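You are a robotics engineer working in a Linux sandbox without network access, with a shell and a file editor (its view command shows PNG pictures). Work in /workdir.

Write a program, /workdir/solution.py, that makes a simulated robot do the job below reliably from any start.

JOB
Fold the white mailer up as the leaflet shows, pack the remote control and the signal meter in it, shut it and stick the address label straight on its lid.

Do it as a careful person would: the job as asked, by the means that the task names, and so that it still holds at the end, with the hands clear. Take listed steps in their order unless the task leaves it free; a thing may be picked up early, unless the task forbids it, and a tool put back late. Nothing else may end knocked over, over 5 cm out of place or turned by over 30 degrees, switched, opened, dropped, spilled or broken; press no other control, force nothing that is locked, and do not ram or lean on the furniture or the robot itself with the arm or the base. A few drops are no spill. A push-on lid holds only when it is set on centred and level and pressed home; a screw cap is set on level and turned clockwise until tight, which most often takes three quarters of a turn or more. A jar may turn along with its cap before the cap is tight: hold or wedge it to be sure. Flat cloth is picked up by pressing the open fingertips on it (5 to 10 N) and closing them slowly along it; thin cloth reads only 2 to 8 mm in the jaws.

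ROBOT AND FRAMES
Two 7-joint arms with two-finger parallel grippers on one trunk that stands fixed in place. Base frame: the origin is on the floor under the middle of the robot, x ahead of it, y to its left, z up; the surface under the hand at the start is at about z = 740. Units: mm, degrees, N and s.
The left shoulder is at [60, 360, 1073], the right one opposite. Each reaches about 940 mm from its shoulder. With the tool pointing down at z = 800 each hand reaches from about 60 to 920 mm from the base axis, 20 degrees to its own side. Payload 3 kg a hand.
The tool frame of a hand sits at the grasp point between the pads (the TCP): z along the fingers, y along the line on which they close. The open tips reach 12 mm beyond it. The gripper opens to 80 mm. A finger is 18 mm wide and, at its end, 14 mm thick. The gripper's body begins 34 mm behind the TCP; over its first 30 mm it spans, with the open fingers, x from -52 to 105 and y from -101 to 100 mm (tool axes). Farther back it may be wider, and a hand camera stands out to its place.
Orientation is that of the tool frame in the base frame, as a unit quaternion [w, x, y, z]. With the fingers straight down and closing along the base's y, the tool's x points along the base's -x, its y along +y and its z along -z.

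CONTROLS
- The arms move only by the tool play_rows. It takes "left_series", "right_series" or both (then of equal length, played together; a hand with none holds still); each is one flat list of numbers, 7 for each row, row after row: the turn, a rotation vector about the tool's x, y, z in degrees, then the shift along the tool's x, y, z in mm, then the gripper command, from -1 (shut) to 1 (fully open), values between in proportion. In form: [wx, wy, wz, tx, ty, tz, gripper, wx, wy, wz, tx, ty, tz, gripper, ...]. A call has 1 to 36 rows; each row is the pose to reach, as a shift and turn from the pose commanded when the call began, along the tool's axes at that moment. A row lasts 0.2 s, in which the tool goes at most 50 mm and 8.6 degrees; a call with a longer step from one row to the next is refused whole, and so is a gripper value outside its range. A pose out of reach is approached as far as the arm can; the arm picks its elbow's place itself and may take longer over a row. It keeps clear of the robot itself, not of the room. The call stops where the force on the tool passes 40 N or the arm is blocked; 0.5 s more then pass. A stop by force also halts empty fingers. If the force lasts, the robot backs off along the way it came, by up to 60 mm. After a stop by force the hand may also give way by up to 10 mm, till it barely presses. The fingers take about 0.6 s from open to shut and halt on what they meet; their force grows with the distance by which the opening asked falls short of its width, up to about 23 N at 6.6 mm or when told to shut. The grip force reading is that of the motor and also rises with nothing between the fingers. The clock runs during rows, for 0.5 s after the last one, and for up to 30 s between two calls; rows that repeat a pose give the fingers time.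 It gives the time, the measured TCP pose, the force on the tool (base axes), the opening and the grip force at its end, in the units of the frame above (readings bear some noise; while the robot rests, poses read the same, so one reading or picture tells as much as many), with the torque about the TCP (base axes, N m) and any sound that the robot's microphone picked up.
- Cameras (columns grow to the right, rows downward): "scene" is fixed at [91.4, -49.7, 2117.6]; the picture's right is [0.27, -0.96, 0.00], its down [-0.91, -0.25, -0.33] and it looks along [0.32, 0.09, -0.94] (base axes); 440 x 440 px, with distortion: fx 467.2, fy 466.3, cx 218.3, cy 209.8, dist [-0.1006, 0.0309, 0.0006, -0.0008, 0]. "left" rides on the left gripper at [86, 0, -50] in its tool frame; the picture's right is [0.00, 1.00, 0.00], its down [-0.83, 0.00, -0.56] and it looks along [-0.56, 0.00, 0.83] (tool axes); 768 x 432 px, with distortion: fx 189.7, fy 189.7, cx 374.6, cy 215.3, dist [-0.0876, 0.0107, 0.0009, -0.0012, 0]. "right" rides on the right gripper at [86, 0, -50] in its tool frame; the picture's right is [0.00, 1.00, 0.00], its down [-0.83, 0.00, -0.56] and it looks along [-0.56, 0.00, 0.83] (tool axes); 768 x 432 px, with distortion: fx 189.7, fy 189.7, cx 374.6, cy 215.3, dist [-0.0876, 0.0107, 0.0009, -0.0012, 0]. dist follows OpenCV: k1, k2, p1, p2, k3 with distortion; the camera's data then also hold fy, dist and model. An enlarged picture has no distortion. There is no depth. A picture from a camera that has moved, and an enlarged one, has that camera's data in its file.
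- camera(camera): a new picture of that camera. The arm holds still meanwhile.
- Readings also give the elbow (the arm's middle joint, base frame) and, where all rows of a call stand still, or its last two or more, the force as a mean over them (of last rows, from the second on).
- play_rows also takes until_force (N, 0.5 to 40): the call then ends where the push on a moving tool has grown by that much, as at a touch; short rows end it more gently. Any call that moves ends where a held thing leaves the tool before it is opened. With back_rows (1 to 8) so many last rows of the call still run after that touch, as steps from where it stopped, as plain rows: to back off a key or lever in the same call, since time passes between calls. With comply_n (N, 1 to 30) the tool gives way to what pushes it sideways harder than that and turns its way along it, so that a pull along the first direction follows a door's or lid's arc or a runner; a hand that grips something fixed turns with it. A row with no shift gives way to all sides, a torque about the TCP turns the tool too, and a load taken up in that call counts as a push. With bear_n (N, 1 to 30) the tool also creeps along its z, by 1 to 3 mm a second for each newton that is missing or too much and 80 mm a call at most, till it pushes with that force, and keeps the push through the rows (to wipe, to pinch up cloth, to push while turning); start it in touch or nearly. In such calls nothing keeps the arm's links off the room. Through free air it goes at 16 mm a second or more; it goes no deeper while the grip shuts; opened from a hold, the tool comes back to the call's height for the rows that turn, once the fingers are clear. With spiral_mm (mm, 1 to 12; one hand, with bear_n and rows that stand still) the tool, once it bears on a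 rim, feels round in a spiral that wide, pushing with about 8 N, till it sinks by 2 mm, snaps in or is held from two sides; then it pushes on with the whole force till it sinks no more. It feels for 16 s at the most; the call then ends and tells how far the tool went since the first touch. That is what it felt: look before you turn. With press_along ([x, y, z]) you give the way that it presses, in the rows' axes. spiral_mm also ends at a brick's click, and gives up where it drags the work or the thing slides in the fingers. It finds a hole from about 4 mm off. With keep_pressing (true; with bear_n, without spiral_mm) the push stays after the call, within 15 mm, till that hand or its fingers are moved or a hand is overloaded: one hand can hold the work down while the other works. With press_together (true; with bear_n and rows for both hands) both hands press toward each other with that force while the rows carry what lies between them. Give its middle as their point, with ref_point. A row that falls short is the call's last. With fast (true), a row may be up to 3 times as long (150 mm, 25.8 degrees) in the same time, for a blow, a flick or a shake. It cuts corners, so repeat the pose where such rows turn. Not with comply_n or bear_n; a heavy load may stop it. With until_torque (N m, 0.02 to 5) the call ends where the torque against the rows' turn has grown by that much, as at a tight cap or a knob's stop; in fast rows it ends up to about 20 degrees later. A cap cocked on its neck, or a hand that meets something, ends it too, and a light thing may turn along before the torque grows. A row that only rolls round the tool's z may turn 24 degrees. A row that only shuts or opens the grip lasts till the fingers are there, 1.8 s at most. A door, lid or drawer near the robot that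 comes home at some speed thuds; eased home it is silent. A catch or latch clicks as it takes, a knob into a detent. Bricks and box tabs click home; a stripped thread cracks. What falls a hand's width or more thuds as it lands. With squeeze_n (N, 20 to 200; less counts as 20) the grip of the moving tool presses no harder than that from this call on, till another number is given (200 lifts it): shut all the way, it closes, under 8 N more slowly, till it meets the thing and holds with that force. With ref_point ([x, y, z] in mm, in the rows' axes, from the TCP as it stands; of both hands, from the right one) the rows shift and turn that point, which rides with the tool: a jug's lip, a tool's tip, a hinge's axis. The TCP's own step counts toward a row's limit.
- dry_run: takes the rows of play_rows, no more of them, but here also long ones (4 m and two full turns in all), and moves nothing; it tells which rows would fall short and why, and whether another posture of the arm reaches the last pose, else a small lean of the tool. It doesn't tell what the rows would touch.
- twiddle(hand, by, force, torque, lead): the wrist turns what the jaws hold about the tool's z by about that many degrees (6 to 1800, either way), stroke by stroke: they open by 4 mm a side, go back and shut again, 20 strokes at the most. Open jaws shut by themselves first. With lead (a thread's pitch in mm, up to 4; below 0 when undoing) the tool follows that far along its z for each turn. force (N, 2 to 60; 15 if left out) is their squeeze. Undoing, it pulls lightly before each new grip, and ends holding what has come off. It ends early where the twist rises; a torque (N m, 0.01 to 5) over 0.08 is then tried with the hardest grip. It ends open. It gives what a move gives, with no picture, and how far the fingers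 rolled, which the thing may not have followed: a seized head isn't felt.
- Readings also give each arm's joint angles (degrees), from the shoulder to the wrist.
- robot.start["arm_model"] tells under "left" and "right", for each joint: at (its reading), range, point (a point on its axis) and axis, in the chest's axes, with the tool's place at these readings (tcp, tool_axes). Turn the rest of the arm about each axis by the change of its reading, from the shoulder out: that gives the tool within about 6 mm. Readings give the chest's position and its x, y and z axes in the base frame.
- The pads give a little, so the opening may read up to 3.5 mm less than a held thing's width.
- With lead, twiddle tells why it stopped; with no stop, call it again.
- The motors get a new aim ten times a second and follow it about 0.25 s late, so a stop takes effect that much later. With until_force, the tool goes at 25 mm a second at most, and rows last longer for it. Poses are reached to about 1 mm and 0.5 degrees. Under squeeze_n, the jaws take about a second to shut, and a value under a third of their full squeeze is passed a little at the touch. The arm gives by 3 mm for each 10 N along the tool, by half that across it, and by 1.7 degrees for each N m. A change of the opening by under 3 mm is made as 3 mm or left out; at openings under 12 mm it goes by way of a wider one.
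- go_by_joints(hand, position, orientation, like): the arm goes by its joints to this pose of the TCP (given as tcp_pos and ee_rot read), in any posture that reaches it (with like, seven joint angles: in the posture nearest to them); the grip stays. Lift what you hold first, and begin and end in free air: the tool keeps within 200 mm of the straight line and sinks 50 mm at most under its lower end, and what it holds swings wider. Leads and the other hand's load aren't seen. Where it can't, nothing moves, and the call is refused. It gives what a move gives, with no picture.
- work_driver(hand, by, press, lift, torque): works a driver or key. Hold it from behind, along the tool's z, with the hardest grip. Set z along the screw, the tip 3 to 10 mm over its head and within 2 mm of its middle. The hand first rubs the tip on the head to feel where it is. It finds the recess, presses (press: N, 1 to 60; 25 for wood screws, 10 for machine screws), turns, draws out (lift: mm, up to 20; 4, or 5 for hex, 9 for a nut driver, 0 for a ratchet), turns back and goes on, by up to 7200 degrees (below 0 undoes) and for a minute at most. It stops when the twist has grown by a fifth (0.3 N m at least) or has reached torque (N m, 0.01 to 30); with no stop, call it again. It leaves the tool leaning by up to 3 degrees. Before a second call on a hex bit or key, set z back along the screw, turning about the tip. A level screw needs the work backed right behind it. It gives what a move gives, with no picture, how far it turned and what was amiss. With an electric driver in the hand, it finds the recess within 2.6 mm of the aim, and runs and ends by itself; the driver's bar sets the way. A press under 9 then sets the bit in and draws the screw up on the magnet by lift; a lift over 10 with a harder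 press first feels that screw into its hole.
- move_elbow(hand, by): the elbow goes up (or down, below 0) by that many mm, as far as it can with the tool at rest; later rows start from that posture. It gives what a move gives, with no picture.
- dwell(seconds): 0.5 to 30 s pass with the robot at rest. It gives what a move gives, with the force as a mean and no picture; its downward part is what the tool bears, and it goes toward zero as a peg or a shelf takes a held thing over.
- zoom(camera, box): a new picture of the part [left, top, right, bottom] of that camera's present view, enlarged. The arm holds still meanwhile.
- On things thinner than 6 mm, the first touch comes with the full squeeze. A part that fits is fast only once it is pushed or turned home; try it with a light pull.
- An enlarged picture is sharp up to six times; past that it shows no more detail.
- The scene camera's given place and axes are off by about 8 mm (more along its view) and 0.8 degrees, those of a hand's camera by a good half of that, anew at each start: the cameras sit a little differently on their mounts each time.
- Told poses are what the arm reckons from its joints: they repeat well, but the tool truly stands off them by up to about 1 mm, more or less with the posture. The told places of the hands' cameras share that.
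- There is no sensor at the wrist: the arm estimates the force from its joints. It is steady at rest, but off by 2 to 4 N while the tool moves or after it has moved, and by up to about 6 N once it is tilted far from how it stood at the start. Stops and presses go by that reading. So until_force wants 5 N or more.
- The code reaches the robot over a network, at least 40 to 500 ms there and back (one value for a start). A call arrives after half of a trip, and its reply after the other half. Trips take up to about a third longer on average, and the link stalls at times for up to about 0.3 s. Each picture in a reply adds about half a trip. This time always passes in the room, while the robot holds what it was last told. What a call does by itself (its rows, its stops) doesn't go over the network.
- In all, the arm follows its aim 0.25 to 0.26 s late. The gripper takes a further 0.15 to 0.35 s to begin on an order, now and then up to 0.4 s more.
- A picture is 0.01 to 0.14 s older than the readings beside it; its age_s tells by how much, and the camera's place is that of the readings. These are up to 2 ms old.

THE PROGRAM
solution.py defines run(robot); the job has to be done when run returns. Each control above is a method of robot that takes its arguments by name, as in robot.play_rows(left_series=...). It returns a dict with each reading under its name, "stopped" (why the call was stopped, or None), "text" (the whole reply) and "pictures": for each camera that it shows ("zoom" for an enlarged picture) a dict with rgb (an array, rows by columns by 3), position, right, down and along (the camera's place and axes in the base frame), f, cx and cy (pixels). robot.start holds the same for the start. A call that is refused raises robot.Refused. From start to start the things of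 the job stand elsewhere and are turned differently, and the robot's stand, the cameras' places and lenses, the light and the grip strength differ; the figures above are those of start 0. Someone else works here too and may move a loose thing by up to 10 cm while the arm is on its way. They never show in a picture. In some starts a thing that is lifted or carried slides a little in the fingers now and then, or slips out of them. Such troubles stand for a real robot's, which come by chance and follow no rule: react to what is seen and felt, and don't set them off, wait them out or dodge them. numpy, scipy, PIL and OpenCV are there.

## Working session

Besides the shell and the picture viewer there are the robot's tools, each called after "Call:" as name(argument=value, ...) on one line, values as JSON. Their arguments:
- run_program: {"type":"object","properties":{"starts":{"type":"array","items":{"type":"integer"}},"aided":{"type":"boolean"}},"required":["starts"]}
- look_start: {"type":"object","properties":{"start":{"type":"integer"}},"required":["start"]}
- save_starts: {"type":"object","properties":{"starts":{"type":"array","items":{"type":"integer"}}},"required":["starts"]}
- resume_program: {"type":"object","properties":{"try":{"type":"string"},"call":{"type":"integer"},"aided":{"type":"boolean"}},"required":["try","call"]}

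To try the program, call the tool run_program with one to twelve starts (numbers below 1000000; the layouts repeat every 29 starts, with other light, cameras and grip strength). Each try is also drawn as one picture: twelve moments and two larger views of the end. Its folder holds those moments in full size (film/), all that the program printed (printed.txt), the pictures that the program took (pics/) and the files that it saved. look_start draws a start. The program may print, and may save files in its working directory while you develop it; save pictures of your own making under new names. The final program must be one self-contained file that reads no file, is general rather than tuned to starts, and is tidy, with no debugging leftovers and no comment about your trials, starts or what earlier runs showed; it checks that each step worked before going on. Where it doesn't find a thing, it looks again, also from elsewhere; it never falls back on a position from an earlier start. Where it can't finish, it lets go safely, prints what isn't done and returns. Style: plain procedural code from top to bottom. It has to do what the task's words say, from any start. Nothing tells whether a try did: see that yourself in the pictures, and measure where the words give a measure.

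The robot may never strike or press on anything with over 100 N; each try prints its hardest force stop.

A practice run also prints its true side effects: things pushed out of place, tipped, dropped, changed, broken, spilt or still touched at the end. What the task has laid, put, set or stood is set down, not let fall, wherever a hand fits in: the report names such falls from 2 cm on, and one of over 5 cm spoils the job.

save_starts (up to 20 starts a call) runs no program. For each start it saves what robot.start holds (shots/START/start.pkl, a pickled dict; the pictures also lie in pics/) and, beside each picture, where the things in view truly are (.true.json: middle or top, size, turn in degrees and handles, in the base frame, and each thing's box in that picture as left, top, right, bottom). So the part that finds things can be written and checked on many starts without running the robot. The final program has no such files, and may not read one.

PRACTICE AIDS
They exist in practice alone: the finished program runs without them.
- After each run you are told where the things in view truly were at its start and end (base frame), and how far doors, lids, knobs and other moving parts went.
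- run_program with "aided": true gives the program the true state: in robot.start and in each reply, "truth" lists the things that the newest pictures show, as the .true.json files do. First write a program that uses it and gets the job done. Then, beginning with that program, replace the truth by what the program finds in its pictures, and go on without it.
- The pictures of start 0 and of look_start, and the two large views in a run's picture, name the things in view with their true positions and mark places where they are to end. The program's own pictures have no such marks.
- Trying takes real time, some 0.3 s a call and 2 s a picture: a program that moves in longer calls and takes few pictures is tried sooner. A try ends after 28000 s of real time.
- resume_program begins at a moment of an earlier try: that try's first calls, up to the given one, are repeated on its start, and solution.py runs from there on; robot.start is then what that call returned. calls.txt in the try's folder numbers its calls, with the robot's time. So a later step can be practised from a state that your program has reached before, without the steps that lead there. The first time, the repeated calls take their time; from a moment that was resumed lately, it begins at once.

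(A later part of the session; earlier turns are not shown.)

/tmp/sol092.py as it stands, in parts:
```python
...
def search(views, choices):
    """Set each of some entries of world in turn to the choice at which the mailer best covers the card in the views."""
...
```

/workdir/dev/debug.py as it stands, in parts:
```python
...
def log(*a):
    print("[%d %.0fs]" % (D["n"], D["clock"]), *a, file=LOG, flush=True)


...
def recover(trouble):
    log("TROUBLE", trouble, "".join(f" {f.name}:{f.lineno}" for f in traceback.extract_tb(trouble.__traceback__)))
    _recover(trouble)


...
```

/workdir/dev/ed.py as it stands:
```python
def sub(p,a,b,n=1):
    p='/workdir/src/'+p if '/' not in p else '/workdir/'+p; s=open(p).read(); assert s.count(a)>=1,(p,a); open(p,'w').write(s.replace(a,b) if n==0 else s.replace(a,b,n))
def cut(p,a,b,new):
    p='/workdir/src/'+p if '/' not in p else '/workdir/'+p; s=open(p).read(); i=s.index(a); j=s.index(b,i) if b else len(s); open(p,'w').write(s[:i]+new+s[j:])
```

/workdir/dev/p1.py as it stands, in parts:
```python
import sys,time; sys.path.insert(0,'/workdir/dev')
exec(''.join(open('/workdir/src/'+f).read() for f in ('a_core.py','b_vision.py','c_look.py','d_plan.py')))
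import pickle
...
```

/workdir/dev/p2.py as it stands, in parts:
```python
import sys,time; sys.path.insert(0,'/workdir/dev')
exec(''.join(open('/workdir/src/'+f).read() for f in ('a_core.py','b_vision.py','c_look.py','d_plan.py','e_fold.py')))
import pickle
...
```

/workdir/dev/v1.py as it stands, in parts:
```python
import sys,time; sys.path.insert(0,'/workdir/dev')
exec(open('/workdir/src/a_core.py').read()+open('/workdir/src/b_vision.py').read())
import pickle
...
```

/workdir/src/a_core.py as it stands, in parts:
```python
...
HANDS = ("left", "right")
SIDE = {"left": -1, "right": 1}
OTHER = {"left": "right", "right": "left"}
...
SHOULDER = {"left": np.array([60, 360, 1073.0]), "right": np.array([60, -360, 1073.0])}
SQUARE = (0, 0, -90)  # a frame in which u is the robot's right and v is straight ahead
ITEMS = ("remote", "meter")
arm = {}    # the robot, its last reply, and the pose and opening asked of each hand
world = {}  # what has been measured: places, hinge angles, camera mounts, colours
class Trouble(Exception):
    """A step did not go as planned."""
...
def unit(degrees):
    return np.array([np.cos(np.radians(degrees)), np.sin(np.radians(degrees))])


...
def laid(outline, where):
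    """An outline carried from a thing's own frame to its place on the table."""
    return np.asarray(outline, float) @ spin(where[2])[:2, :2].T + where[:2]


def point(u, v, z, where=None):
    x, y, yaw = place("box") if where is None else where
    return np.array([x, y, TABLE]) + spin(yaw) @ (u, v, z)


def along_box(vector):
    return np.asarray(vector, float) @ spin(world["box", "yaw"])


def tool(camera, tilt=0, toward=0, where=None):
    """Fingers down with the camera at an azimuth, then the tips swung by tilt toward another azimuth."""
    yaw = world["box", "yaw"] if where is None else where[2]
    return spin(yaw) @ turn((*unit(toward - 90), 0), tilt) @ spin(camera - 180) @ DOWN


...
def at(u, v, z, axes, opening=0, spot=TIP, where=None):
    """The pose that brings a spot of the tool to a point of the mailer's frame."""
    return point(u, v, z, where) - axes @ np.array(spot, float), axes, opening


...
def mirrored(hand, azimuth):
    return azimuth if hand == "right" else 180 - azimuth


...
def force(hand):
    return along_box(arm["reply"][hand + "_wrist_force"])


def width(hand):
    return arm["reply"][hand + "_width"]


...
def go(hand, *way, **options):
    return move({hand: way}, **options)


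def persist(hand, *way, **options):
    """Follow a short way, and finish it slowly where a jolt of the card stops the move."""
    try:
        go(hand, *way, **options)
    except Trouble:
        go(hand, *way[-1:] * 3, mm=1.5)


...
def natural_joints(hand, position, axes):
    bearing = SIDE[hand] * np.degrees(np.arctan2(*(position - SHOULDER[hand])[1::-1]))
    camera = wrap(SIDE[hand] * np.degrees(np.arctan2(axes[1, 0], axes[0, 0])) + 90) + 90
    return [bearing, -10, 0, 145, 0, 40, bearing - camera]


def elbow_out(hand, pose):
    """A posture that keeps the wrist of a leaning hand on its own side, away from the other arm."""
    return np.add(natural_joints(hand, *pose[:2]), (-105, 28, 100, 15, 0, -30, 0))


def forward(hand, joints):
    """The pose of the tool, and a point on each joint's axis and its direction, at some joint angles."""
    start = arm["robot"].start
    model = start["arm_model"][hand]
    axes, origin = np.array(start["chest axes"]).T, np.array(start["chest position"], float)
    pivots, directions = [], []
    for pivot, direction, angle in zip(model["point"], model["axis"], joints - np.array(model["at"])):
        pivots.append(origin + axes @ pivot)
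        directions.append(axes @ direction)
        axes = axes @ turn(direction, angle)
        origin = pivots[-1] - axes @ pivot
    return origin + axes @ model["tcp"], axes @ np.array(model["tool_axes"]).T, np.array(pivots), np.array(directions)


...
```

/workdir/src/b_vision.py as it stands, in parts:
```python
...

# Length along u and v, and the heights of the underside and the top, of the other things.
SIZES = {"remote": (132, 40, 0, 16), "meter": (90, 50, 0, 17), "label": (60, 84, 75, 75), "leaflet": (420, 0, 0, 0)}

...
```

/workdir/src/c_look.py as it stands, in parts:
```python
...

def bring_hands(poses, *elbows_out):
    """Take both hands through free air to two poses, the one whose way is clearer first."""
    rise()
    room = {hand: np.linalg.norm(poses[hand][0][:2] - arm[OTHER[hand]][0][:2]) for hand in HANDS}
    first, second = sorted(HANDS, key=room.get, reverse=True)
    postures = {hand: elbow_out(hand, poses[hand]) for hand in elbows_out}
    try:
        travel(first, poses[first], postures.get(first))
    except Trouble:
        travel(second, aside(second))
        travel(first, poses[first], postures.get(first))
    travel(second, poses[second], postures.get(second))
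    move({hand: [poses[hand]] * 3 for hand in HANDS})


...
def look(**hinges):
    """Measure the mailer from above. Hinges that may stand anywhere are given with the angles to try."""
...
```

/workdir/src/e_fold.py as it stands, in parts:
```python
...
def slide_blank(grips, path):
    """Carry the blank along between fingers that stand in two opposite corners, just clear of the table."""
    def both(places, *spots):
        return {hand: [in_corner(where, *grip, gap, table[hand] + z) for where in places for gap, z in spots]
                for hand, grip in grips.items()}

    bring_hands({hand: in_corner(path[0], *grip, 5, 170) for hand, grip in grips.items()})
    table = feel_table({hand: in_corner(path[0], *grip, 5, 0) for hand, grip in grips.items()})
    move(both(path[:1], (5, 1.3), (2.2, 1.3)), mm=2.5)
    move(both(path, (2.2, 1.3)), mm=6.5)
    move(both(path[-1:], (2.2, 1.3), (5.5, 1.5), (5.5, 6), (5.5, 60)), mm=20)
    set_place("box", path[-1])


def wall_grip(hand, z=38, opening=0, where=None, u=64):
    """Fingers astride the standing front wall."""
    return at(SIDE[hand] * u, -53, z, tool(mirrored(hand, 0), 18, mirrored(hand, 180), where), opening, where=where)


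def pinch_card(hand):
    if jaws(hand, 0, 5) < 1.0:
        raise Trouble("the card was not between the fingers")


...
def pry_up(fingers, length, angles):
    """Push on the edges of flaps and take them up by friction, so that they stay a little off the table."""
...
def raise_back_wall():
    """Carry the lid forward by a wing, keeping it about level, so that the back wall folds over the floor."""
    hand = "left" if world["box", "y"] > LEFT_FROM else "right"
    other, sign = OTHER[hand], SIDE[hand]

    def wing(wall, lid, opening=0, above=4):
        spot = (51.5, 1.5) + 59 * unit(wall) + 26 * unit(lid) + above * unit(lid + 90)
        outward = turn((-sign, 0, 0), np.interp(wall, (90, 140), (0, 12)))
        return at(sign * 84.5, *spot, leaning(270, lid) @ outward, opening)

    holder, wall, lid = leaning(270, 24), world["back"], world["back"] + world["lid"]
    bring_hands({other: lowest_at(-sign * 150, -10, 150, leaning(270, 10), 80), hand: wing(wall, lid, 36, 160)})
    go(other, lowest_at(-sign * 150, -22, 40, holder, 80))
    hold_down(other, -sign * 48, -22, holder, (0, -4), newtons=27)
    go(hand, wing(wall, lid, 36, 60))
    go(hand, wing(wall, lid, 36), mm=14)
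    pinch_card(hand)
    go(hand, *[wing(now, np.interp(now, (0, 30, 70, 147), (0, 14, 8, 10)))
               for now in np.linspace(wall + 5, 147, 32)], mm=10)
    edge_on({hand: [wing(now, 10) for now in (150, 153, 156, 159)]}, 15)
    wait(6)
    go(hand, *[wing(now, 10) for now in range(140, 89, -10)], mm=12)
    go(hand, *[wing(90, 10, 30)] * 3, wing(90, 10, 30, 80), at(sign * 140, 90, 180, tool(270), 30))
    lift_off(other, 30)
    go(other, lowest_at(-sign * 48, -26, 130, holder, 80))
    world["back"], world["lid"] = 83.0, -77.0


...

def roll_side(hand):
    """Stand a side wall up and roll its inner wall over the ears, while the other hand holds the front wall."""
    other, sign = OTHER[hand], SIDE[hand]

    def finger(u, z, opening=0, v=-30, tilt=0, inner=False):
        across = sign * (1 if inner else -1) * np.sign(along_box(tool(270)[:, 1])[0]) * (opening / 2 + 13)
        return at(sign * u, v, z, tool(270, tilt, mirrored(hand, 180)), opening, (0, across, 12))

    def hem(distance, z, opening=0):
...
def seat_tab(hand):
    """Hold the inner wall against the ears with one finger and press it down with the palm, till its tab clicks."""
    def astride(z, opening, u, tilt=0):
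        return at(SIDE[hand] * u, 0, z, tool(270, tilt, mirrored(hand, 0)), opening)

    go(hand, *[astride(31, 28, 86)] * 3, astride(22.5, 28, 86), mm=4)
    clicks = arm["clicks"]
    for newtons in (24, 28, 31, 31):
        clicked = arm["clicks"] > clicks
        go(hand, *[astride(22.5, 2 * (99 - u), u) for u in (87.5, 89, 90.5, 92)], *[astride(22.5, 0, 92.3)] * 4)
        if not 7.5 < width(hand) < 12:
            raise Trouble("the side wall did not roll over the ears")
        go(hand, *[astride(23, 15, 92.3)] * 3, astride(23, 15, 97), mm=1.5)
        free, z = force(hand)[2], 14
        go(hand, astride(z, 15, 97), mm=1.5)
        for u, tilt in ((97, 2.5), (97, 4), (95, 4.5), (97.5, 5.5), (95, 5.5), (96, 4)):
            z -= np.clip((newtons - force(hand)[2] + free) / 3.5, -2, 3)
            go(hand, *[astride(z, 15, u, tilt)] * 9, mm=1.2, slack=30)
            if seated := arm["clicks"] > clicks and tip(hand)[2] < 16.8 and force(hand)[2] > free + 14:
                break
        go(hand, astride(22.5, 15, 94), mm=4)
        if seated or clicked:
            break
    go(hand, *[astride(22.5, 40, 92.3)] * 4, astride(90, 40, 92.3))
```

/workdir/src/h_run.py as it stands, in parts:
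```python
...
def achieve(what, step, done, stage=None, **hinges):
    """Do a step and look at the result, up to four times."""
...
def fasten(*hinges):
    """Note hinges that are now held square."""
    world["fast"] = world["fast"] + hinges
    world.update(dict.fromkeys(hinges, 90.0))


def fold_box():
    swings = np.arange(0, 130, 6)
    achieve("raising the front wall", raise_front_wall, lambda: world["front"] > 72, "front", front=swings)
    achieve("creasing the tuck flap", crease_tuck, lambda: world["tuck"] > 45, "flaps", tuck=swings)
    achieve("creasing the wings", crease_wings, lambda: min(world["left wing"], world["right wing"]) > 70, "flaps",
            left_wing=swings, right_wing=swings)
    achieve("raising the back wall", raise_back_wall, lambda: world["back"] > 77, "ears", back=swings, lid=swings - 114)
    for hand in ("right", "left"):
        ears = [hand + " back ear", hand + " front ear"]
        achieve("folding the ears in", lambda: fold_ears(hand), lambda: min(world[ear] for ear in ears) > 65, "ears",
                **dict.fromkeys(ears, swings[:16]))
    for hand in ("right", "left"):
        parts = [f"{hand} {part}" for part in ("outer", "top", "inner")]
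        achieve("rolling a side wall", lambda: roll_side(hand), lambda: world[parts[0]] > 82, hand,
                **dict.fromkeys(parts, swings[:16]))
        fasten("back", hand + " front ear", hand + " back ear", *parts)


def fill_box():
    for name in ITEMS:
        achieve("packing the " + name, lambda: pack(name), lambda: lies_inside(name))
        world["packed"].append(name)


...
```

View /tmp/a.png

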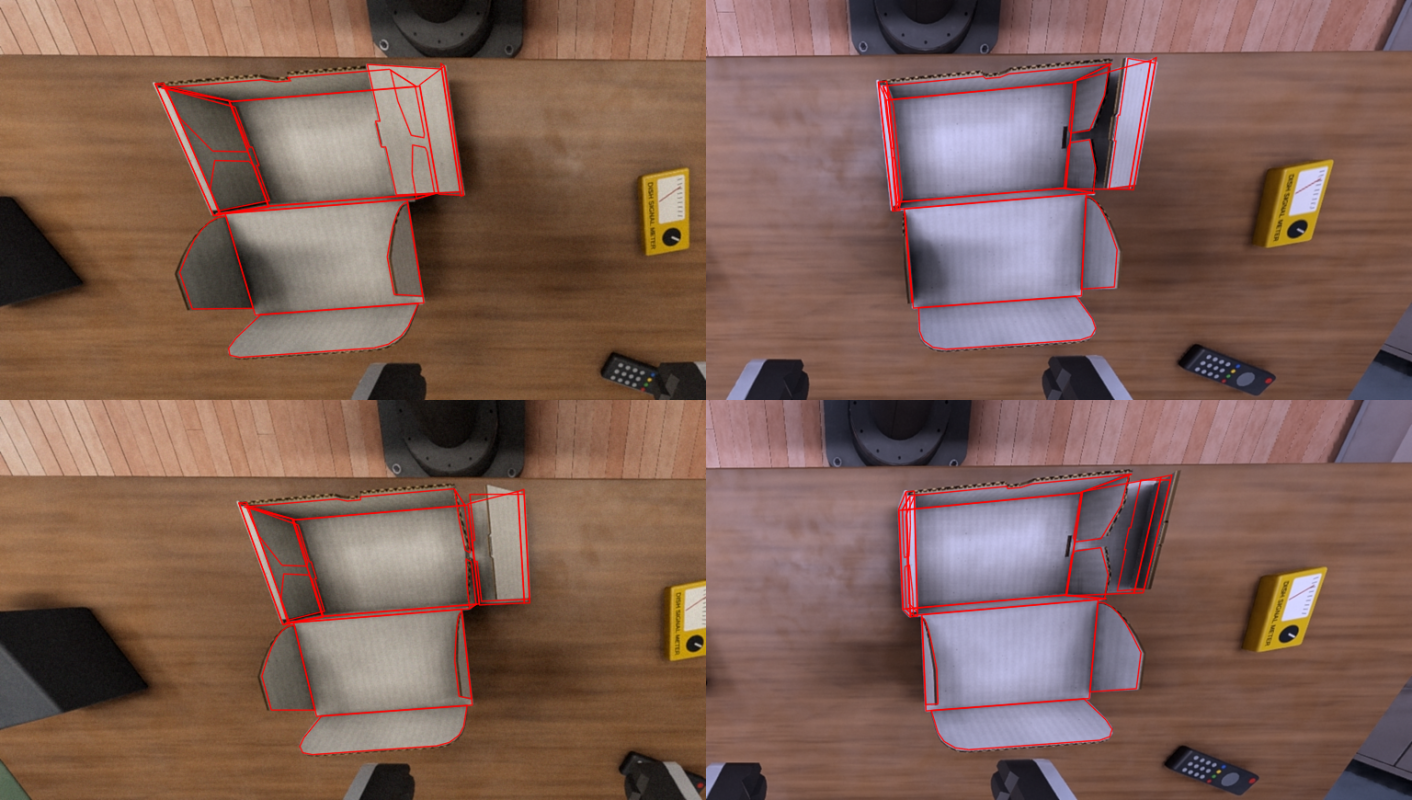

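```bash
cd /workdir && python - <<'E'
import re,glob
n=0
for d in sorted(glob.glob('runs/0[89]*_start*')+glob.glob('runs/100*')):
    try: L=open(d+'/log.txt').read()
    except: continue
    for k in (7,8):
        m=re.search(r'step %d .*?(step %d)'%(k,k+1),L,re.S)
        if not m: continue
        c=[re.search(r'(play|dwel|go_b) (\w+)',l).group(2) for l in m.group(0).split('\n') if 'click' in l]
        n+=1
        if c!=['seat_tab']: print(d[5:],k,c,re.findall(r' [lr]t=(\d+)(?= |$)',m.group(0),re.M)[-1:])
print(n)
E
grep -h "click" runs/100*/log.txt | awk '{print $4}' | sed 's/:.*//' | sort | uniq -c; grep -n "outer\|\"top\"\|inner" src/d_plan.py dev/fake.py
```

```text
100_start7 8 [] ['17']
59
     19 seat_tab
```

```bash
cd /workdir && python - <<'E'
exec(open('dev/ed.py').read())
cut('e_fold.py','def roll_side(hand):',None,'''def side_finger(hand, u, z, opening=0, v=-30, tilt=0, trailing=False):
    """The pose that puts the outer corner of the finger nearer to the mailer's middle, or of the other, at a point."""
    across = SIDE[hand] * (1 if trailing else -1) * np.sign(along_box(tool(270)[:, 1])[0]) * (opening / 2 + 13)
    return at(SIDE[hand] * u, v, z, tool(270, tilt, mirrored(hand, 180)), opening, (0, across, 12))


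def note_side(hand, *angles):
    world.update(zip(SIDE_PANELS[hand], map(float, angles)))


def curl_side(hand):
    """Take a flat side up by its edge, stand its outer wall against the ears and lay its inner wall over them."""
    def finger(*spot, **more):
        return side_finger(hand, *spot, **more)

    def hem(distance, z):
        return finger(160 + distance, z)

    pry_up({hand: hem}, 57, {hand: sum(world[panel] for panel in SIDE_PANELS[hand])})
    go(hand, finger(214, 2.8), finger(210, 16), finger(204, 32, 12), finger(184, 61, 12), finger(160, 81, 12), mm=6)
    note_side(hand, 50, 10, 22)
    arc = [(95.8, 1.5) + 100.3 * unit(angle + 22.5) for angle in range(35, 93, 3)]
    go(hand, *[finger(*spot, 12) for spot in arc], *[finger(*arc[-1], 12, tilt=tilt) for tilt in range(0, 36, 5)])
    over = []
    for angle in np.linspace(142, 215, 18):
        sink = np.clip((angle - 142) / 15, 0, 1) * np.array([1.5 * unit(angle)[1], 2.5])
        spot = (95.4, 60.5) + 14.8 * unit(angle - 22) - sink
        over.append(finger(*spot, 12, tilt=max(0, 195 - angle), trailing=True))
    go(hand, *over, finger(44, 70, 12), mm=4, degrees=5)
    go(hand, *[finger(44, 70, opening) for opening in (25, 40, 55, 70, 70, 70)])


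def roll_side(hand):
    """Roll a side wall over the ears and lock it, while the other hand holds the front wall."""
    def astride(u, z, opening, v, lean):
        return side_finger(hand, *laid([(u - 95.8, z - 1.5)], (95.8, 1.5, -lean))[0], opening, v, lean)

    other, (outer, top, inner) = OTHER[hand], (world[panel] for panel in SIDE_PANELS[hand])
    curled = top + inner > 66
    lean = np.clip(86 - outer, 0, 42) if curled else 0
    above = astride(44, 150, 70, -30, lean) if curled else side_finger(hand, 226, 160)
    bring_hands({other: wall_grip(other, 125, 36), hand: above}, other)
    go(other, wall_grip(other, 75, 36))
    go(other, wall_grip(other, 38, 36), mm=13)
    pinch_card(other)
    if curled:
        go(hand, astride(44, 70, 70, -30, lean), mm=8)
    else:
        curl_side(hand)
    note_side(hand, 52, 42, 54)
    spots = [(44, 70, 70, -30, lean), (48, 55, 59, -22, lean), (50, 53, 36, -14, 0), (54, 40, 31.5, -6, 0),
             (63, 31, 22.5, 0, 0), (72, 31, 13, 0, 0)]
    for stretch in zip(spots, spots[1:]):
        persist(hand, *[astride(*spot) for spot in np.linspace(*stretch, 8)[1:]], mm=4)
    seat_tab(hand)
    go(other, *[wall_grip(other, 38, 30)] * 3, wall_grip(other, 120, 30))


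def seat_tab(hand):
    """Hold the inner wall against the ears with one finger and press it down with the palm, till its tab is home."""
    def astride(z, opening, u, tilt=0):
        return at(SIDE[hand] * u, 0, z, tool(270, tilt, mirrored(hand, 0)), opening)

    go(hand, *[astride(31, 28, 86)] * 3, astride(22.5, 28, 86), mm=4)
    clicks, presses = arm["clicks"], 0
    for newtons in (24, 28, 31, 31):
        go(hand, *[astride(22.5, 2 * (99 - u), u) for u in (87.5, 89, 90.5, 92)], *[astride(22.5, 0, 92.3)] * 4)
        if not 7.5 < width(hand) < 12:
            raise Trouble("the side wall did not roll over the ears")
        note_side(hand, 90, 90, 90)
        go(hand, *[astride(23, 15, 92.3)] * 3, astride(23, 15, 97), mm=1.5)
        free, z = force(hand)[2], 14
        go(hand, astride(z, 15, 97), mm=1.5)
        for u, tilt in ((97, 2.5), (97, 4), (95, 4.5), (97.5, 5.5), (95, 5.5), (96, 4)):
            z -= np.clip((newtons - force(hand)[2] + free) / 3.5, -2, 3)
            go(hand, *[astride(z, 15, u, tilt)] * 9, mm=1.2, slack=30)
            presses += arm["clicks"] > clicks
            if presses > 2:
                break
        go(hand, astride(22.5, 15, 94), mm=4)
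        if presses > 2:
            break
    go(hand, *[astride(22.5, 40, 92.3)] * 4, astride(90, 40, 92.3))
''')
sub('b_vision.py','''
# Length along u and v, and the heights''','''SIDE_PANELS = {side: (side + " outer", side + " top", side + " inner") for side in HANDS}

# Length along u and v, and the heights''')
cut('h_run.py','''        parts = [f"{hand} {part}"''','''

def fill_box''','''        clicks = arm["clicks"]
        achieve("rolling a side wall", lambda: roll_side(hand),
                lambda: arm["clicks"] > clicks and world[hand + " outer"] > 82, hand,
                **dict.fromkeys(SIDE_PANELS[hand], swings[:16]))
        fasten("back", hand + " front ear", hand + " back ear", *SIDE_PANELS[hand])
''')
E
grep -n "click\|roll_side\|seat_tab" dev/fake.py | cut -c1-200; dev/L 100_start12 "step 4" "step 5" 200 | head -20
```

```text
39:        r={'stopped':None,'text':'','heard':'click'}
84:_r=roll_side
85:def roll_side(h): fake.notes['ROLL'+h[0]]=place('box'); _r(h)
[204] #### step 4 raising the back wall
[208] drag:1102 | r [30.2 -53 75.2] F[-2.8 -1.7 1.2] w25.6 q[52 16 6 144 59 9 -89] 
[209] drag:1103 | r [30.2 -53.1 41.6] F[-1.8 -1.4 1.4] w25.6 q[47 22 11 141 69 5 -99] 
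[210] pinch_card:1092 | r [30.2 -53.4 41.6] F[-1.3 -1.4 3.1] w2.9 q[47 22 11 141 69 5 -99] front=90 box@[-0.4 -1.1 2]1
[211] drag:1105 | r [55.5 -18.4 41.6] F[-1.5 -1.2 0.2] w2.9 q[45 22 7 141 66 9 -104] box@[23.7 32.5 2]2
[212] drag:1107 | r [30.4 -52.8 41.6] F[-1.4 -1.4 0] w21.8 q[45 22 7 141 66 10 -104] front=88
[213] drag:1108 | r [30.2 -53.4 89.8] F[-2.1 -2.2 0] w21.8 q[49 13 1 145 53 14 -91] 
[219] == look cpu 0.3 [436.3 23.6 270] share 0.94 box err uv[0.4 -0.7] yaw -0.0 (age 0) front=91 tuck=70/66 lw=93/90 lfe=-12 rw=92/89 rfe=-12
[223] raise_back_wall:1259 | l [-150.3 -14.4 42.5] F[1.1 -0.3 3] w80.0 q[-67 -48 121 149 116 19 -47] 
[224] hold_down:1165 | l [-47.6 -14.3 42.2] F[-0.9 1.3 1.3] w80.0 q[-69 -45 130 141 94 10 -21] 
[225] hold_down:1165 | l [-47.7 -14.9 12.6] F[-0.7 -0.2 1.2] w80.0 q[-70 -50 132 137 104 12 -27] front=84
[226] hold_down:1165 | l [-48.2 -14.8 6.7] F[1 -1.1 2.5] w80.0 q[-71 -52 133 137 105 12 -28] front=82
[227] bear:221 | l [-48.1 -14.6 6.3] F[1.4 -2.6 28] w80.0 q[-71 -52 133 136 106 12 -28] 
[228] bear:221 | l [-48.1 -14.5 6.3] F[-0.4 -4.9 28] w80.0 q[-71 -52 132 136 105 12 -28] 
[229] raise_back_wall:1261 | r [84.2 136.1 62.4] F[-1.9 -0.9 0.6] w36.2 q[30 31 0 117 0 32 30] 
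[230] raise_back_wall:1262 | r [84.5 136 5.1] F[-2.7 -1.5 1.6] w36.2 q[30 38 0 115 0 26 30] 
[231] pinch_card:1092 | r [84.2 135.5 5.4] F[-5.1 -2 0.7] w2.9 q[30 38 0 116 0 26 30] 
[232] raise_back_wall:1264 | r [86.6 32.9 55.5] F[-2.8 3.3 2.6] w2.9 q[14 23 15 143 -28 0 54] STOP row 32 (left hand): the arm was blocked (arm near the other back=131 lid=-117 rw=78
[232] TROUBLE a move was stopped: stopped in row 32 (left hand): the arm was blocked (arm near the other arm); the commanded pose is now the measured one achieve:1778 raise_back_wall:1264 go:168 move:
[233] recover:1763 | r [86.6 34.4 57.9] F[-1.9 1.2 4.2] w26.9 q[14 23 15 144 -28 0 54] back=115 lid=-96 rbe=3
```

```bash
cd /workdir && grep "^\[2\(14\|15\|16\|20\|21\|22\|23\) " runs/100_start12/log.txt | sed 's/\[ */[/g; s/  */ /g; s/F\[[^]]*\]//g' | cut -c1-200; for d in runs/100_*; do grep -m1 "hold_down" <(sed -n '/step 4/,$p' $d/log.txt) | grep -o "| .\|q\[.*\]" | tr '\n' ' ' | sed 's/  */ /g'; grep -m1 "raise_back_wall" $d/log.txt | grep -o "q\[[^]]*\]"| sed 's/  */ /g'; done; sed -n 1,110p src/d_plan.py
```

```text
[214 394s] play rise:740 | r [30.6 -53.1 189.2]  w21.8 q[50 -4 -4 148 29 25 -69] 
[215 397s] go_b bring_hands:759 | r [135.4 116. 248.2]  w21.8 q[22 13 2 110 6 70 22] 
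[216 398s] go_b bring_hands:763 | l [-134.4 116.2 247.4]  w80.0 q[16 10 4 114 5 70 18] 
[220 403s] go_b bring_hands:759 | l [-149.8 -2.2 150.6]  w80.0 q[25 -6 1 159 -14 19 39] 
[221 405s] go_b bring_hands:763 | r [84. 135.7 161. ]  w79.4 q[30 19 0 118 0 43 30] 
[222 407s] play bring_hands:764 | l [-149.8 -1.8 150.4]  w80.0 q[25 -6 1 158 -14 19 39] | r [84.3 135.7 161. ]  w36.2 q[30 19 0 118 0 43 30] 
[223 410s] play raise_back_wall:1259 | l [-150.3 -14.4 42.5]  w80.0 q[-67 -48 121 149 116 19 -47] 
| l q[ 87 30 -43 152 -8 -10 59] q[ 78 28 -47 161 -17 -22 55]
| l q[-69 -45 130 141 94 10 -21] q[-67 -48 121 149 116 19 -47]
| r q[ 71 29 -30 136 -55 4 100] q[ 89 40 -60 142 -75 -19 118]
| l q[ 88 30 -46 152 -17 -10 67] q[ 82 30 -53 162 -24 -23 62]
| r q[ 62 33 -14 122 -46 15 96] q[ 66 28 -28 135 -62 4 104]
| r q[ 67 29 -26 133 -56 5 98] q[ 81 35 -53 139 -78 -14 117]
| l q[ 89 30 -45 150 -18 -8 69] q[ 83 31 -52 160 -25 -21 64]
| l q[ 88 30 -45 150 -19 -8 69] q[ 83 30 -52 160 -25 -21 64]
| r q[ 82 30 -39 140 -50 -1 96] q[ 94 41 -63 147 -66 -22 109]
| l q[ 89 31 -46 150 -19 -9 69] q[ 83 31 -53 160 -25 -22 64]


# ---------------------------------------------------------------- room to work

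# The room that the card and the hands take in each stage: rectangles of the mailer's frame and their lowest height.
SIDES = (rectangle(-222, 222, -55, 55), 0)
FLAT = [SIDES, (rectangle(-140, 140, -60, 200), 0), (rectangle(-80, 80, 200, 265), 0)]
ROLLING = [SIDES, (rectangle(-100, 100, 0, 180), 45), (rectangle(0, 256, -45, -15), 0),
           (rectangle(0, 343, -63, 23), 46), (rectangle(-200, 255, -160, 80), 57)]
ZONES = {
    "front": FLAT + [(rectangle(-140, 140, -140, 0), 0), (rectangle(-160, 160, -230, 230), 25)],
    "flaps": FLAT + [(rectangle(-175, 175, 155, 185), 0), (rectangle(0, 110, 180, 374), 31),
                     (rectangle(0, 150, 180, 285), 31), (rectangle(-260, 260, 60, 222), 46)],
    "ears": [SIDES, (rectangle(-140, 140, -60, 212), 0), (rectangle(-80, 80, 212, 236), 40),
             (rectangle(-286, 286, -104, 104), 48), (rectangle(-245, 245, -195, 195), 70)],
    "right": ROLLING,
    "left": [(outline * (-1, 1), z) for outline, z in ROLLING],
    "lid": [(rectangle(-115, 115, -200, 300), 5), (rectangle(-130, 130, -270, 360), 70)],
}
# How near to the robot the mailer may lie in each stage, for the sake of the elbows.
NEAREST = {"front": 380, "flaps": 312, "ears": 420, "right": 400, "left": 400, "lid": 400}
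LEFT_FROM = 44  # where the mailer lies farther left than this, the left hand works on its far end

CORNERS = np.array([(1, -1), (1, 1), (-1, 1), (-1, -1)])
PLAY = (5, 5, 1.5)  # by which the flat blank lags behind the fingers that slide it

# Points on the body of a hand, its camera and its wrist, in the tool's frame.
HAND = np.array([(x, y, z) for x in (-31, 31) for y in range(-102, 103, 17) for z in (-34, -100)]
                + [(x, y, -160) for x in (-45, 45) for y in (-45, 45)]
                + [(-52, 17, -46), (-52, -17, -46), (68, 0, -57), (86, 12, -45), (86, -12, -45), (105, 0, -68)], float)


def heights(names, margin=10):
    """How high some things stand over each cell of the map, with a margin round them."""
    top = np.full(GRID.shape[:2], -1.0)
    for name in names:
        if name == "box":
            for panel, plate in plates("box").items():
                points = corners({panel: plate})
                hull = cv2.convexHull(np.float32(points[:, :2]))[:, 0]
                top = np.maximum(top, np.where(covered([hull], (0, 0, 0), 6), points[:, 2].max() - TABLE + 1, -1))
            continue
        height = SIZES[name][3] + 5
        if name == "leaflet":
            height = np.clip(((GRID - place(name)[:2]) @ unit(world[name, "yaw"] + 90) + margin) * 1.4, 3, 275)
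        top = np.maximum(top, np.where(covered([footprint(name)], place(name), margin), height, -1))
    return top


def under(image, points):
    """The values of a map under points (x, y)."""
    column, row = np.moveaxis(np.round(cells(points)).astype(int), -1, 0)
    return image[np.clip(row, 0, image.shape[0] - 1), np.clip(column, 0, image.shape[1] - 1)]


def hand_points(axes, opening):
    """Points on a hand and its fingertips, from the TCP, along the base's axes."""
    fingers = [(x, y * (opening / 2 + 13), 12) for x in (-9, 9) for y in (-1, 1)]
    return np.vstack([HAND, fingers]) @ axes.T


def collides(top, pose):
    points = pose[0] + hand_points(*pose[1:])
    return np.any(under(top, points) > points[:, 2] - TABLE)


def within_reach(hand, pose):
    distance = np.linalg.norm((pose[0] - SHOULDER[hand])[:2])
    return 305 < distance < 820 and -195 < natural_joints(hand, *pose[:2])[6] < 105


def wrist_roll(hand, pose):
    """How far the last joint has to turn from where the hand is to a pose."""
    return abs(natural_joints(hand, *pose[:2])[6] - natural_joints(hand, *arm[hand][:2])[6])


def filled(zone):
    """Points (u, v, z) that fill a zone."""
    blocks = []
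    for outline, z in zone:
        (u0, v0), (u1, v1) = outline.min(axis=0), outline.max(axis=0)
        grid = np.meshgrid(np.linspace(u0, u1, int((u1 - u0) / 25) + 2), np.linspace(v0, v1, int((v1 - v0) / 25) + 2), [z])
        blocks.append(np.stack(grid, -1).reshape(-1, 3))
    return np.vstack(blocks)


def loose_items():
    return [name for name in ITEMS if name not in world["packed"]]


def spread_over(outline, places):
    """An outline laid at each of many places."""
    places = np.array(places)
    cosine, sine = unit(places[:, 2])[..., None]
    u, v = outline[:, :2].T
    return places[:, None, :2] + np.stack([cosine * u - sine * v, sine * u + cosine * v], -1)


def crowding(stage, places, margin):
    """A cost for each of some places: what would be in the way there in a stage, or how it is too near the robot."""
    points = filled(ZONES[stage])
    spots = spread_over(points, places)
    if stage == "flaps":
        spots = np.where(places[:, 1, None, None] > LEFT_FROM, spread_over(points * (-1, 1, 1), places), spots)
    depths = [np.maximum(0, (under(heights(names, margin), spots) - points[:, 2]).max(axis=1))
              for names in (("label", "leaflet"), *zip(loose_items()))]
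    nearest = max(world["edge"] + (110 if stage == "lid" else 62), NEAREST[stage] - 6) + margin
    cost = 15 * depths[0] + sum(20 * (depth > 0) for depth in depths[1:]) + 25 * np.maximum(0, nearest - places[:, 0])
    if stage == "ears":
        for hand in HANDS:
```

```bash
cd /workdir && grep -n "elbow_out\|elbows_out\|}, other)" src/*.py dev/fake.py && python - <<'E'
exec(open('dev/ed.py').read())
cut('a_core.py','def elbow_out','def forward','')
sub('a_core.py','SQUARE = (0','''ELBOW_OUT = (-105, 28, 100, 15, 0, -30, 0)  # changes to the joint angles of an arm's natural posture
ELBOW_IN = (55, 28, -42, 0, -15, -30, 25)
SQUARE = (0''')
sub('c_look.py','def bring_hands(poses, *elbows_out):','def bring_hands(poses, *elbows):')
sub('c_look.py','{hand: elbow_out(hand, poses[hand]) for hand in elbows_out}','{hand: np.add(natural_joints(hand, *poses[hand][:2]), change) for hand, change in elbows}')
sub('e_fold.py','hand: above}, other)','hand: above}, (other, ELBOW_OUT))')
sub('e_fold.py','hand: wing(wall, lid, 36, 160)})','hand: wing(wall, lid, 36, 160)},\n                (other, ELBOW_IN))')
sub('e_fold.py','(5, 1.3), (2.2, 1.3)), mm=2.5)','(5, 1.5), (2.2, 1.5)), mm=2.5)')
sub('e_fold.py','(2.2, 1.3)), mm=6.5)','(2.2, 1.5)), mm=4.5)')
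sub('e_fold.py','(2.2, 1.3), (5.5, 1.5), (5.5, 6)','(2.2, 1.5), (5.5, 2), (5.5, 6)')
E
grep -n "def between" -A8 src/d_plan.py; python dev/fake.py 7 2>&1 | tail -3 | cut -c1-300; python mk.py joints=1
```

```text
src/a_core.py:236:def elbow_out(hand, pose):
src/c_look.py:21:def bring_hands(poses, *elbows_out):
src/c_look.py:26:    postures = {hand: elbow_out(hand, poses[hand]) for hand in elbows_out}
src/e_fold.py:285:    bring_hands({other: wall_grip(other, 125, 36), hand: above}, other)
133:def between(start, goal, about=(0, 0)):
134-    """Places at small steps from one to another, with a point of the mailer going in a straight line."""
135-    first, last = laid(about, start), laid(about, goal)
136-    count = int(max(np.linalg.norm(last - first) / 12, abs(goal[2] - start[2]) / 3)) + 1
137-    yaws = np.linspace(start[2], goal[2], count + 1)[1:]
138-    middles = np.linspace(first, last, count + 1)[1:]
139-    return [np.array([*(middle - np.array(about) @ np.array([unit(yaw), unit(yaw + 90)])), yaw])
140-            for middle, yaw in zip(middles, yaws)]
141-
The mailer is folded, packed, shut and labelled.
7 t=983 S0=[496. -21. -24.] S1=[430.  16. -90.] ROLLr=[430.  16. -90.] ROLLl=[430.  16. -90.] right (36, 0, -1)=2 D5=[462.  16.   0.] right (45, 0, 1)=2
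```

```bash
cd /workdir && cat > /tmp/x.py <<'E'
def experiment():
    sw = dict.fromkeys(SIDE_PANELS["left"], np.arange(0, 91, 6))
    note_side("left", 52, 42, 54)
    look(**sw)
    try:
        roll_side("left")
    except Trouble as t:
        recover(t)
    look(**sw)
E
python mk.py resume=100_start7:8 call=351 exp=/tmp/x.py joints=1
```

```text
100_start7 call 351
```

Call:
resume_program(try="100_start7", call=351, aided=true)

```text
start 7: the program ran to its end; ended at 781 s after 38 calls; force stops 0; side effects: none; picture: runs/101_start7/film.png
truly, at the start (base frame, mm): white mailer middle [606.0, 4.0, 741.0], turned 62.0 degrees; remote control middle [725.0, 408.0, 748.0], turned 68.0 degrees; white mailer inside top [603.0, 5.0, 743.0], turned 62.0 degrees; signal meter middle [492.0, 307.0, 748.0], turned 11.0 degrees; address label middle [501.0, -385.0, 815.0], turned -76.0 degrees; white mailer left wall top middle [533.0, -137.0, 741.0], turned to -0.0 degrees (shut 90.0, open 0.0); white mailer left inner wall middle [518.0, -165.0, 741.0], turned to -0.0 degrees (shut 90.0, open 0.0); white mailer left outer wall middle [548.0, -108.0, 741.0], turned to -0.0 degrees (shut 90.0, open 0.0); white mailer left back ear middle [482.0, -61.0, 741.0], turned to 0.0 degrees (shut 90.0, open 0.0); white mailer left front ear middle [623.0, -135.0, 741.0], turned to -0.0 degrees (shut 90.0, open 0.0); white mailer right lid wing middle [513.0, 172.0, 741.0], turned to 0.0 degrees (shut 90.0, open 0.0); white mailer left lid wing middle [415.0, -16.0, 741.0], turned to 0.0 degrees (shut 90.0, open 0.0); white mailer right back ear middle [589.0, 142.0, 741.0], turned to 0.0 degrees (shut 90.0, open 0.0); white mailer back wall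 middle [534.0, 41.0, 741.0], turned to -0.0 degrees (shut 90.0, open 0.0); white mailer front wall middle [678.0, -34.0, 741.0], turned to 0.0 degrees (shut 90.0, open 0.0); white mailer tuck flap middle [397.0, 113.0, 741.0], turned to -0.0 degrees (shut 90.0, open 0.0)
truly, at the end (base frame, mm): white mailer middle [428.0, 40.0, 741.0], turned -86.0 degrees; remote control middle [725.0, 408.0, 748.0], turned 68.0 degrees; white mailer inside top [432.0, 40.0, 743.0], turned -86.0 degrees; signal meter middle [494.0, 393.0, 748.0], turned 11.0 degrees; address label middle [501.0, -385.0, 815.0], turned -76.0 degrees; white mailer left lid wing middle [521.0, 132.0, 828.0], turned to 89.3 degrees (shut 90.0, open 0.0); white mailer right lid wing middle [534.0, -37.0, 828.0], turned to 89.4 degrees (shut 90.0, open 0.0); white mailer tuck flap middle [587.0, 52.0, 839.0], turned to 64.6 degrees (shut 90.0, open 0.0); white mailer right wall top middle [435.0, -53.0, 801.0], turned to 88.4 degrees (shut 90.0, open 0.0); white mailer left wall top middle [421.0, 132.0, 800.0], turned to 92.2 degrees (shut 90.0, open 0.0); white mailer lid middle [530.0, 47.0, 807.0], turned to -81.5 degrees (shut 90.0, open 0.0); white mailer right back ear middle [465.0, -50.0, 770.0], turned to 89.4 degrees (shut 90.0, open 0.0); white mailer left back ear middle [451.0, 134.0, 770.0], turned to 89.4 degrees (shut 90.0, open 0.0); white mailer right outer wall middle [436.0, -56.0, 771.0], turned to 89.5 degrees (shut 90.0, open 0.0); white mailer right inner wall middle [435.0, -49.0, 772.0], turned to 90.9 degrees (shut 90.0, open 0.0); white mailer left outer wall middle [421.0, 135.0, 771.0], turned to 89.5 degrees (shut 90.0, open 0.0)
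truly, parts that move: white mailer left wall top turns from 90 (shut) to 0 (open) degrees: -0 at the start, -0.4 to 94.9 on the way, 92.2 at the end; white mailer left inner wall turns from 90 (shut) to 0 (open) degrees: -0 at the start, -0 to 111.4 on the way, 87.1 at the end; white mailer left outer wall turns from 90 (shut) to 0 (open) degrees: -0 at the start, -0.3 to 90.5 on the way, 89.5 at the end; white mailer left back ear turns from 90 (shut) to 0 (open) degrees: 0 at the start, -35.1 to 147.8 on the way, 89.4 at the end; white mailer left front ear turns from 90 (shut) to 0 (open) degrees: -0 at the start, -32.2 to 144.5 on the way, 89.4 at the end; white mailer right lid wing turns from 90 (shut) to 0 (open) degrees: 0 at the start, 0 to 151.2 on the way, 89.4 at the end; white mailer left lid wing turns from 90 (shut) to 0 (open) degrees: 0 at the start, 0 to 151.1 on the way, 89.3 at the end; white mailer right back ear turns from 90 (shut) to 0 (open) degrees: 0 at the start, -35.1 to 148.1 on the way, 89.4 at the end
step 0 calls 389 t 780.4
```

```bash
cd /workdir && dev/L 101_start7 . END 230 | sed 's/q\[[^]]*\]//g; s/share.*age 0)//' | cut -c1-150 | grep -v "| r"; python mk.py joints=1
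```

```text
[357] == look cpu 0.5 [429.7 40.5 -85.6]  front=92 back=90 lid=-83/-82 tuck=66/65 lw=93/89 lfe=90 lbe=90/88 lo=51 lt=49/43 li=44/54 rw=92/90 rfe=90 rb
[364] roll_side:1350 | l [-132.1 -30.1 59.7] F[-1.8 -1.6 0.3] w69.8  
[365] persist:176 | l [-122.4 -22.4 48.6] F[-0.6 -0.9 0.2] w58.0  lo=47 lt=50 li=64
[366] persist:176 | l [-80.8 -14.1 52.8] F[-1.5 -0.9 -0.2] w36.7  lfe=89 lo=88 li=66
[367] persist:176 | l [-82.9 -6.1 40.1] F[-1.2 -0.6 0.3] w31.3  lt=62 li=77
[368] persist:176 | l [-87.3 -0.3 30.9] F[-1.6 -1.6 -1.3] w20.9  lt=70 li=91
[369] persist:176 | l [-90.8 0.4 31.4] F[1 -1.1 -0.8] w13.7  STOP row 7 (left hand): the held thing left the tool; the comman lo=89 li=103
[370] seat_tab:1367 | l [-86.3 -0.1 23.1] F[0 -0.8 1.7] w28.1  li=91
[371] seat_tab:1370 | l [-92.3 0.4 22.1] F[2.2 -0.7 0.3] w9.4  li=111
[372] seat_tab:1374 | l [-96.1 -0.1 22.9] F[4.3 -0.7 0.3] w16.2  li=109
[373] seat_tab:1376 | l [-95.7 0.2 17.8] F[3.4 -1.9 8.8] w15.8  
[374] seat_tab:1379 | l [-95.9 0.4 17.8] F[-0.1 -3.5 19.8] w16.6  lbe=90
[375] seat_tab:1379 | l [-96.2 0.7 17.9] F[-1.7 -3.7 21.3] w16.9  
[376] seat_tab:1379 | l [-95.3 1.2 17.9] F[-4.7 -5.7 25] w16.6  
[377] seat_tab:1379 | l [-96 1.1 15.4] F[1.9 -1.2 16.7] w15.8  click lt=95 li=86
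[378] seat_tab:1379 | l [-95.2 1 15.3] F[-2.9 -5.5 25.8] w15.1  
[379] seat_tab:1379 | l [-95.3 1.2 15.3] F[-0.5 -2.3 23.1] w15.1  
[380] seat_tab:1383 | l [-94.6 0.2 22.9] F[0.2 -0.4 -0.1] w15.5  lt=93 li=87
[381] seat_tab:1386 | l [-92.8 -0.4 90] F[-0.1 -0.6 -0.3] w40.3  
[389] == look cpu 0.4 [429.5 39.8 -85.7]  front=92 back=90 lid=-82/-82 tuck=68/65 lw=92/89 lfe=90 lbe=90/89 lo=90/90 lt=85/92 li=90 rw=92/89 rfe=90 rb
[389] END cpu 1.795115144
```

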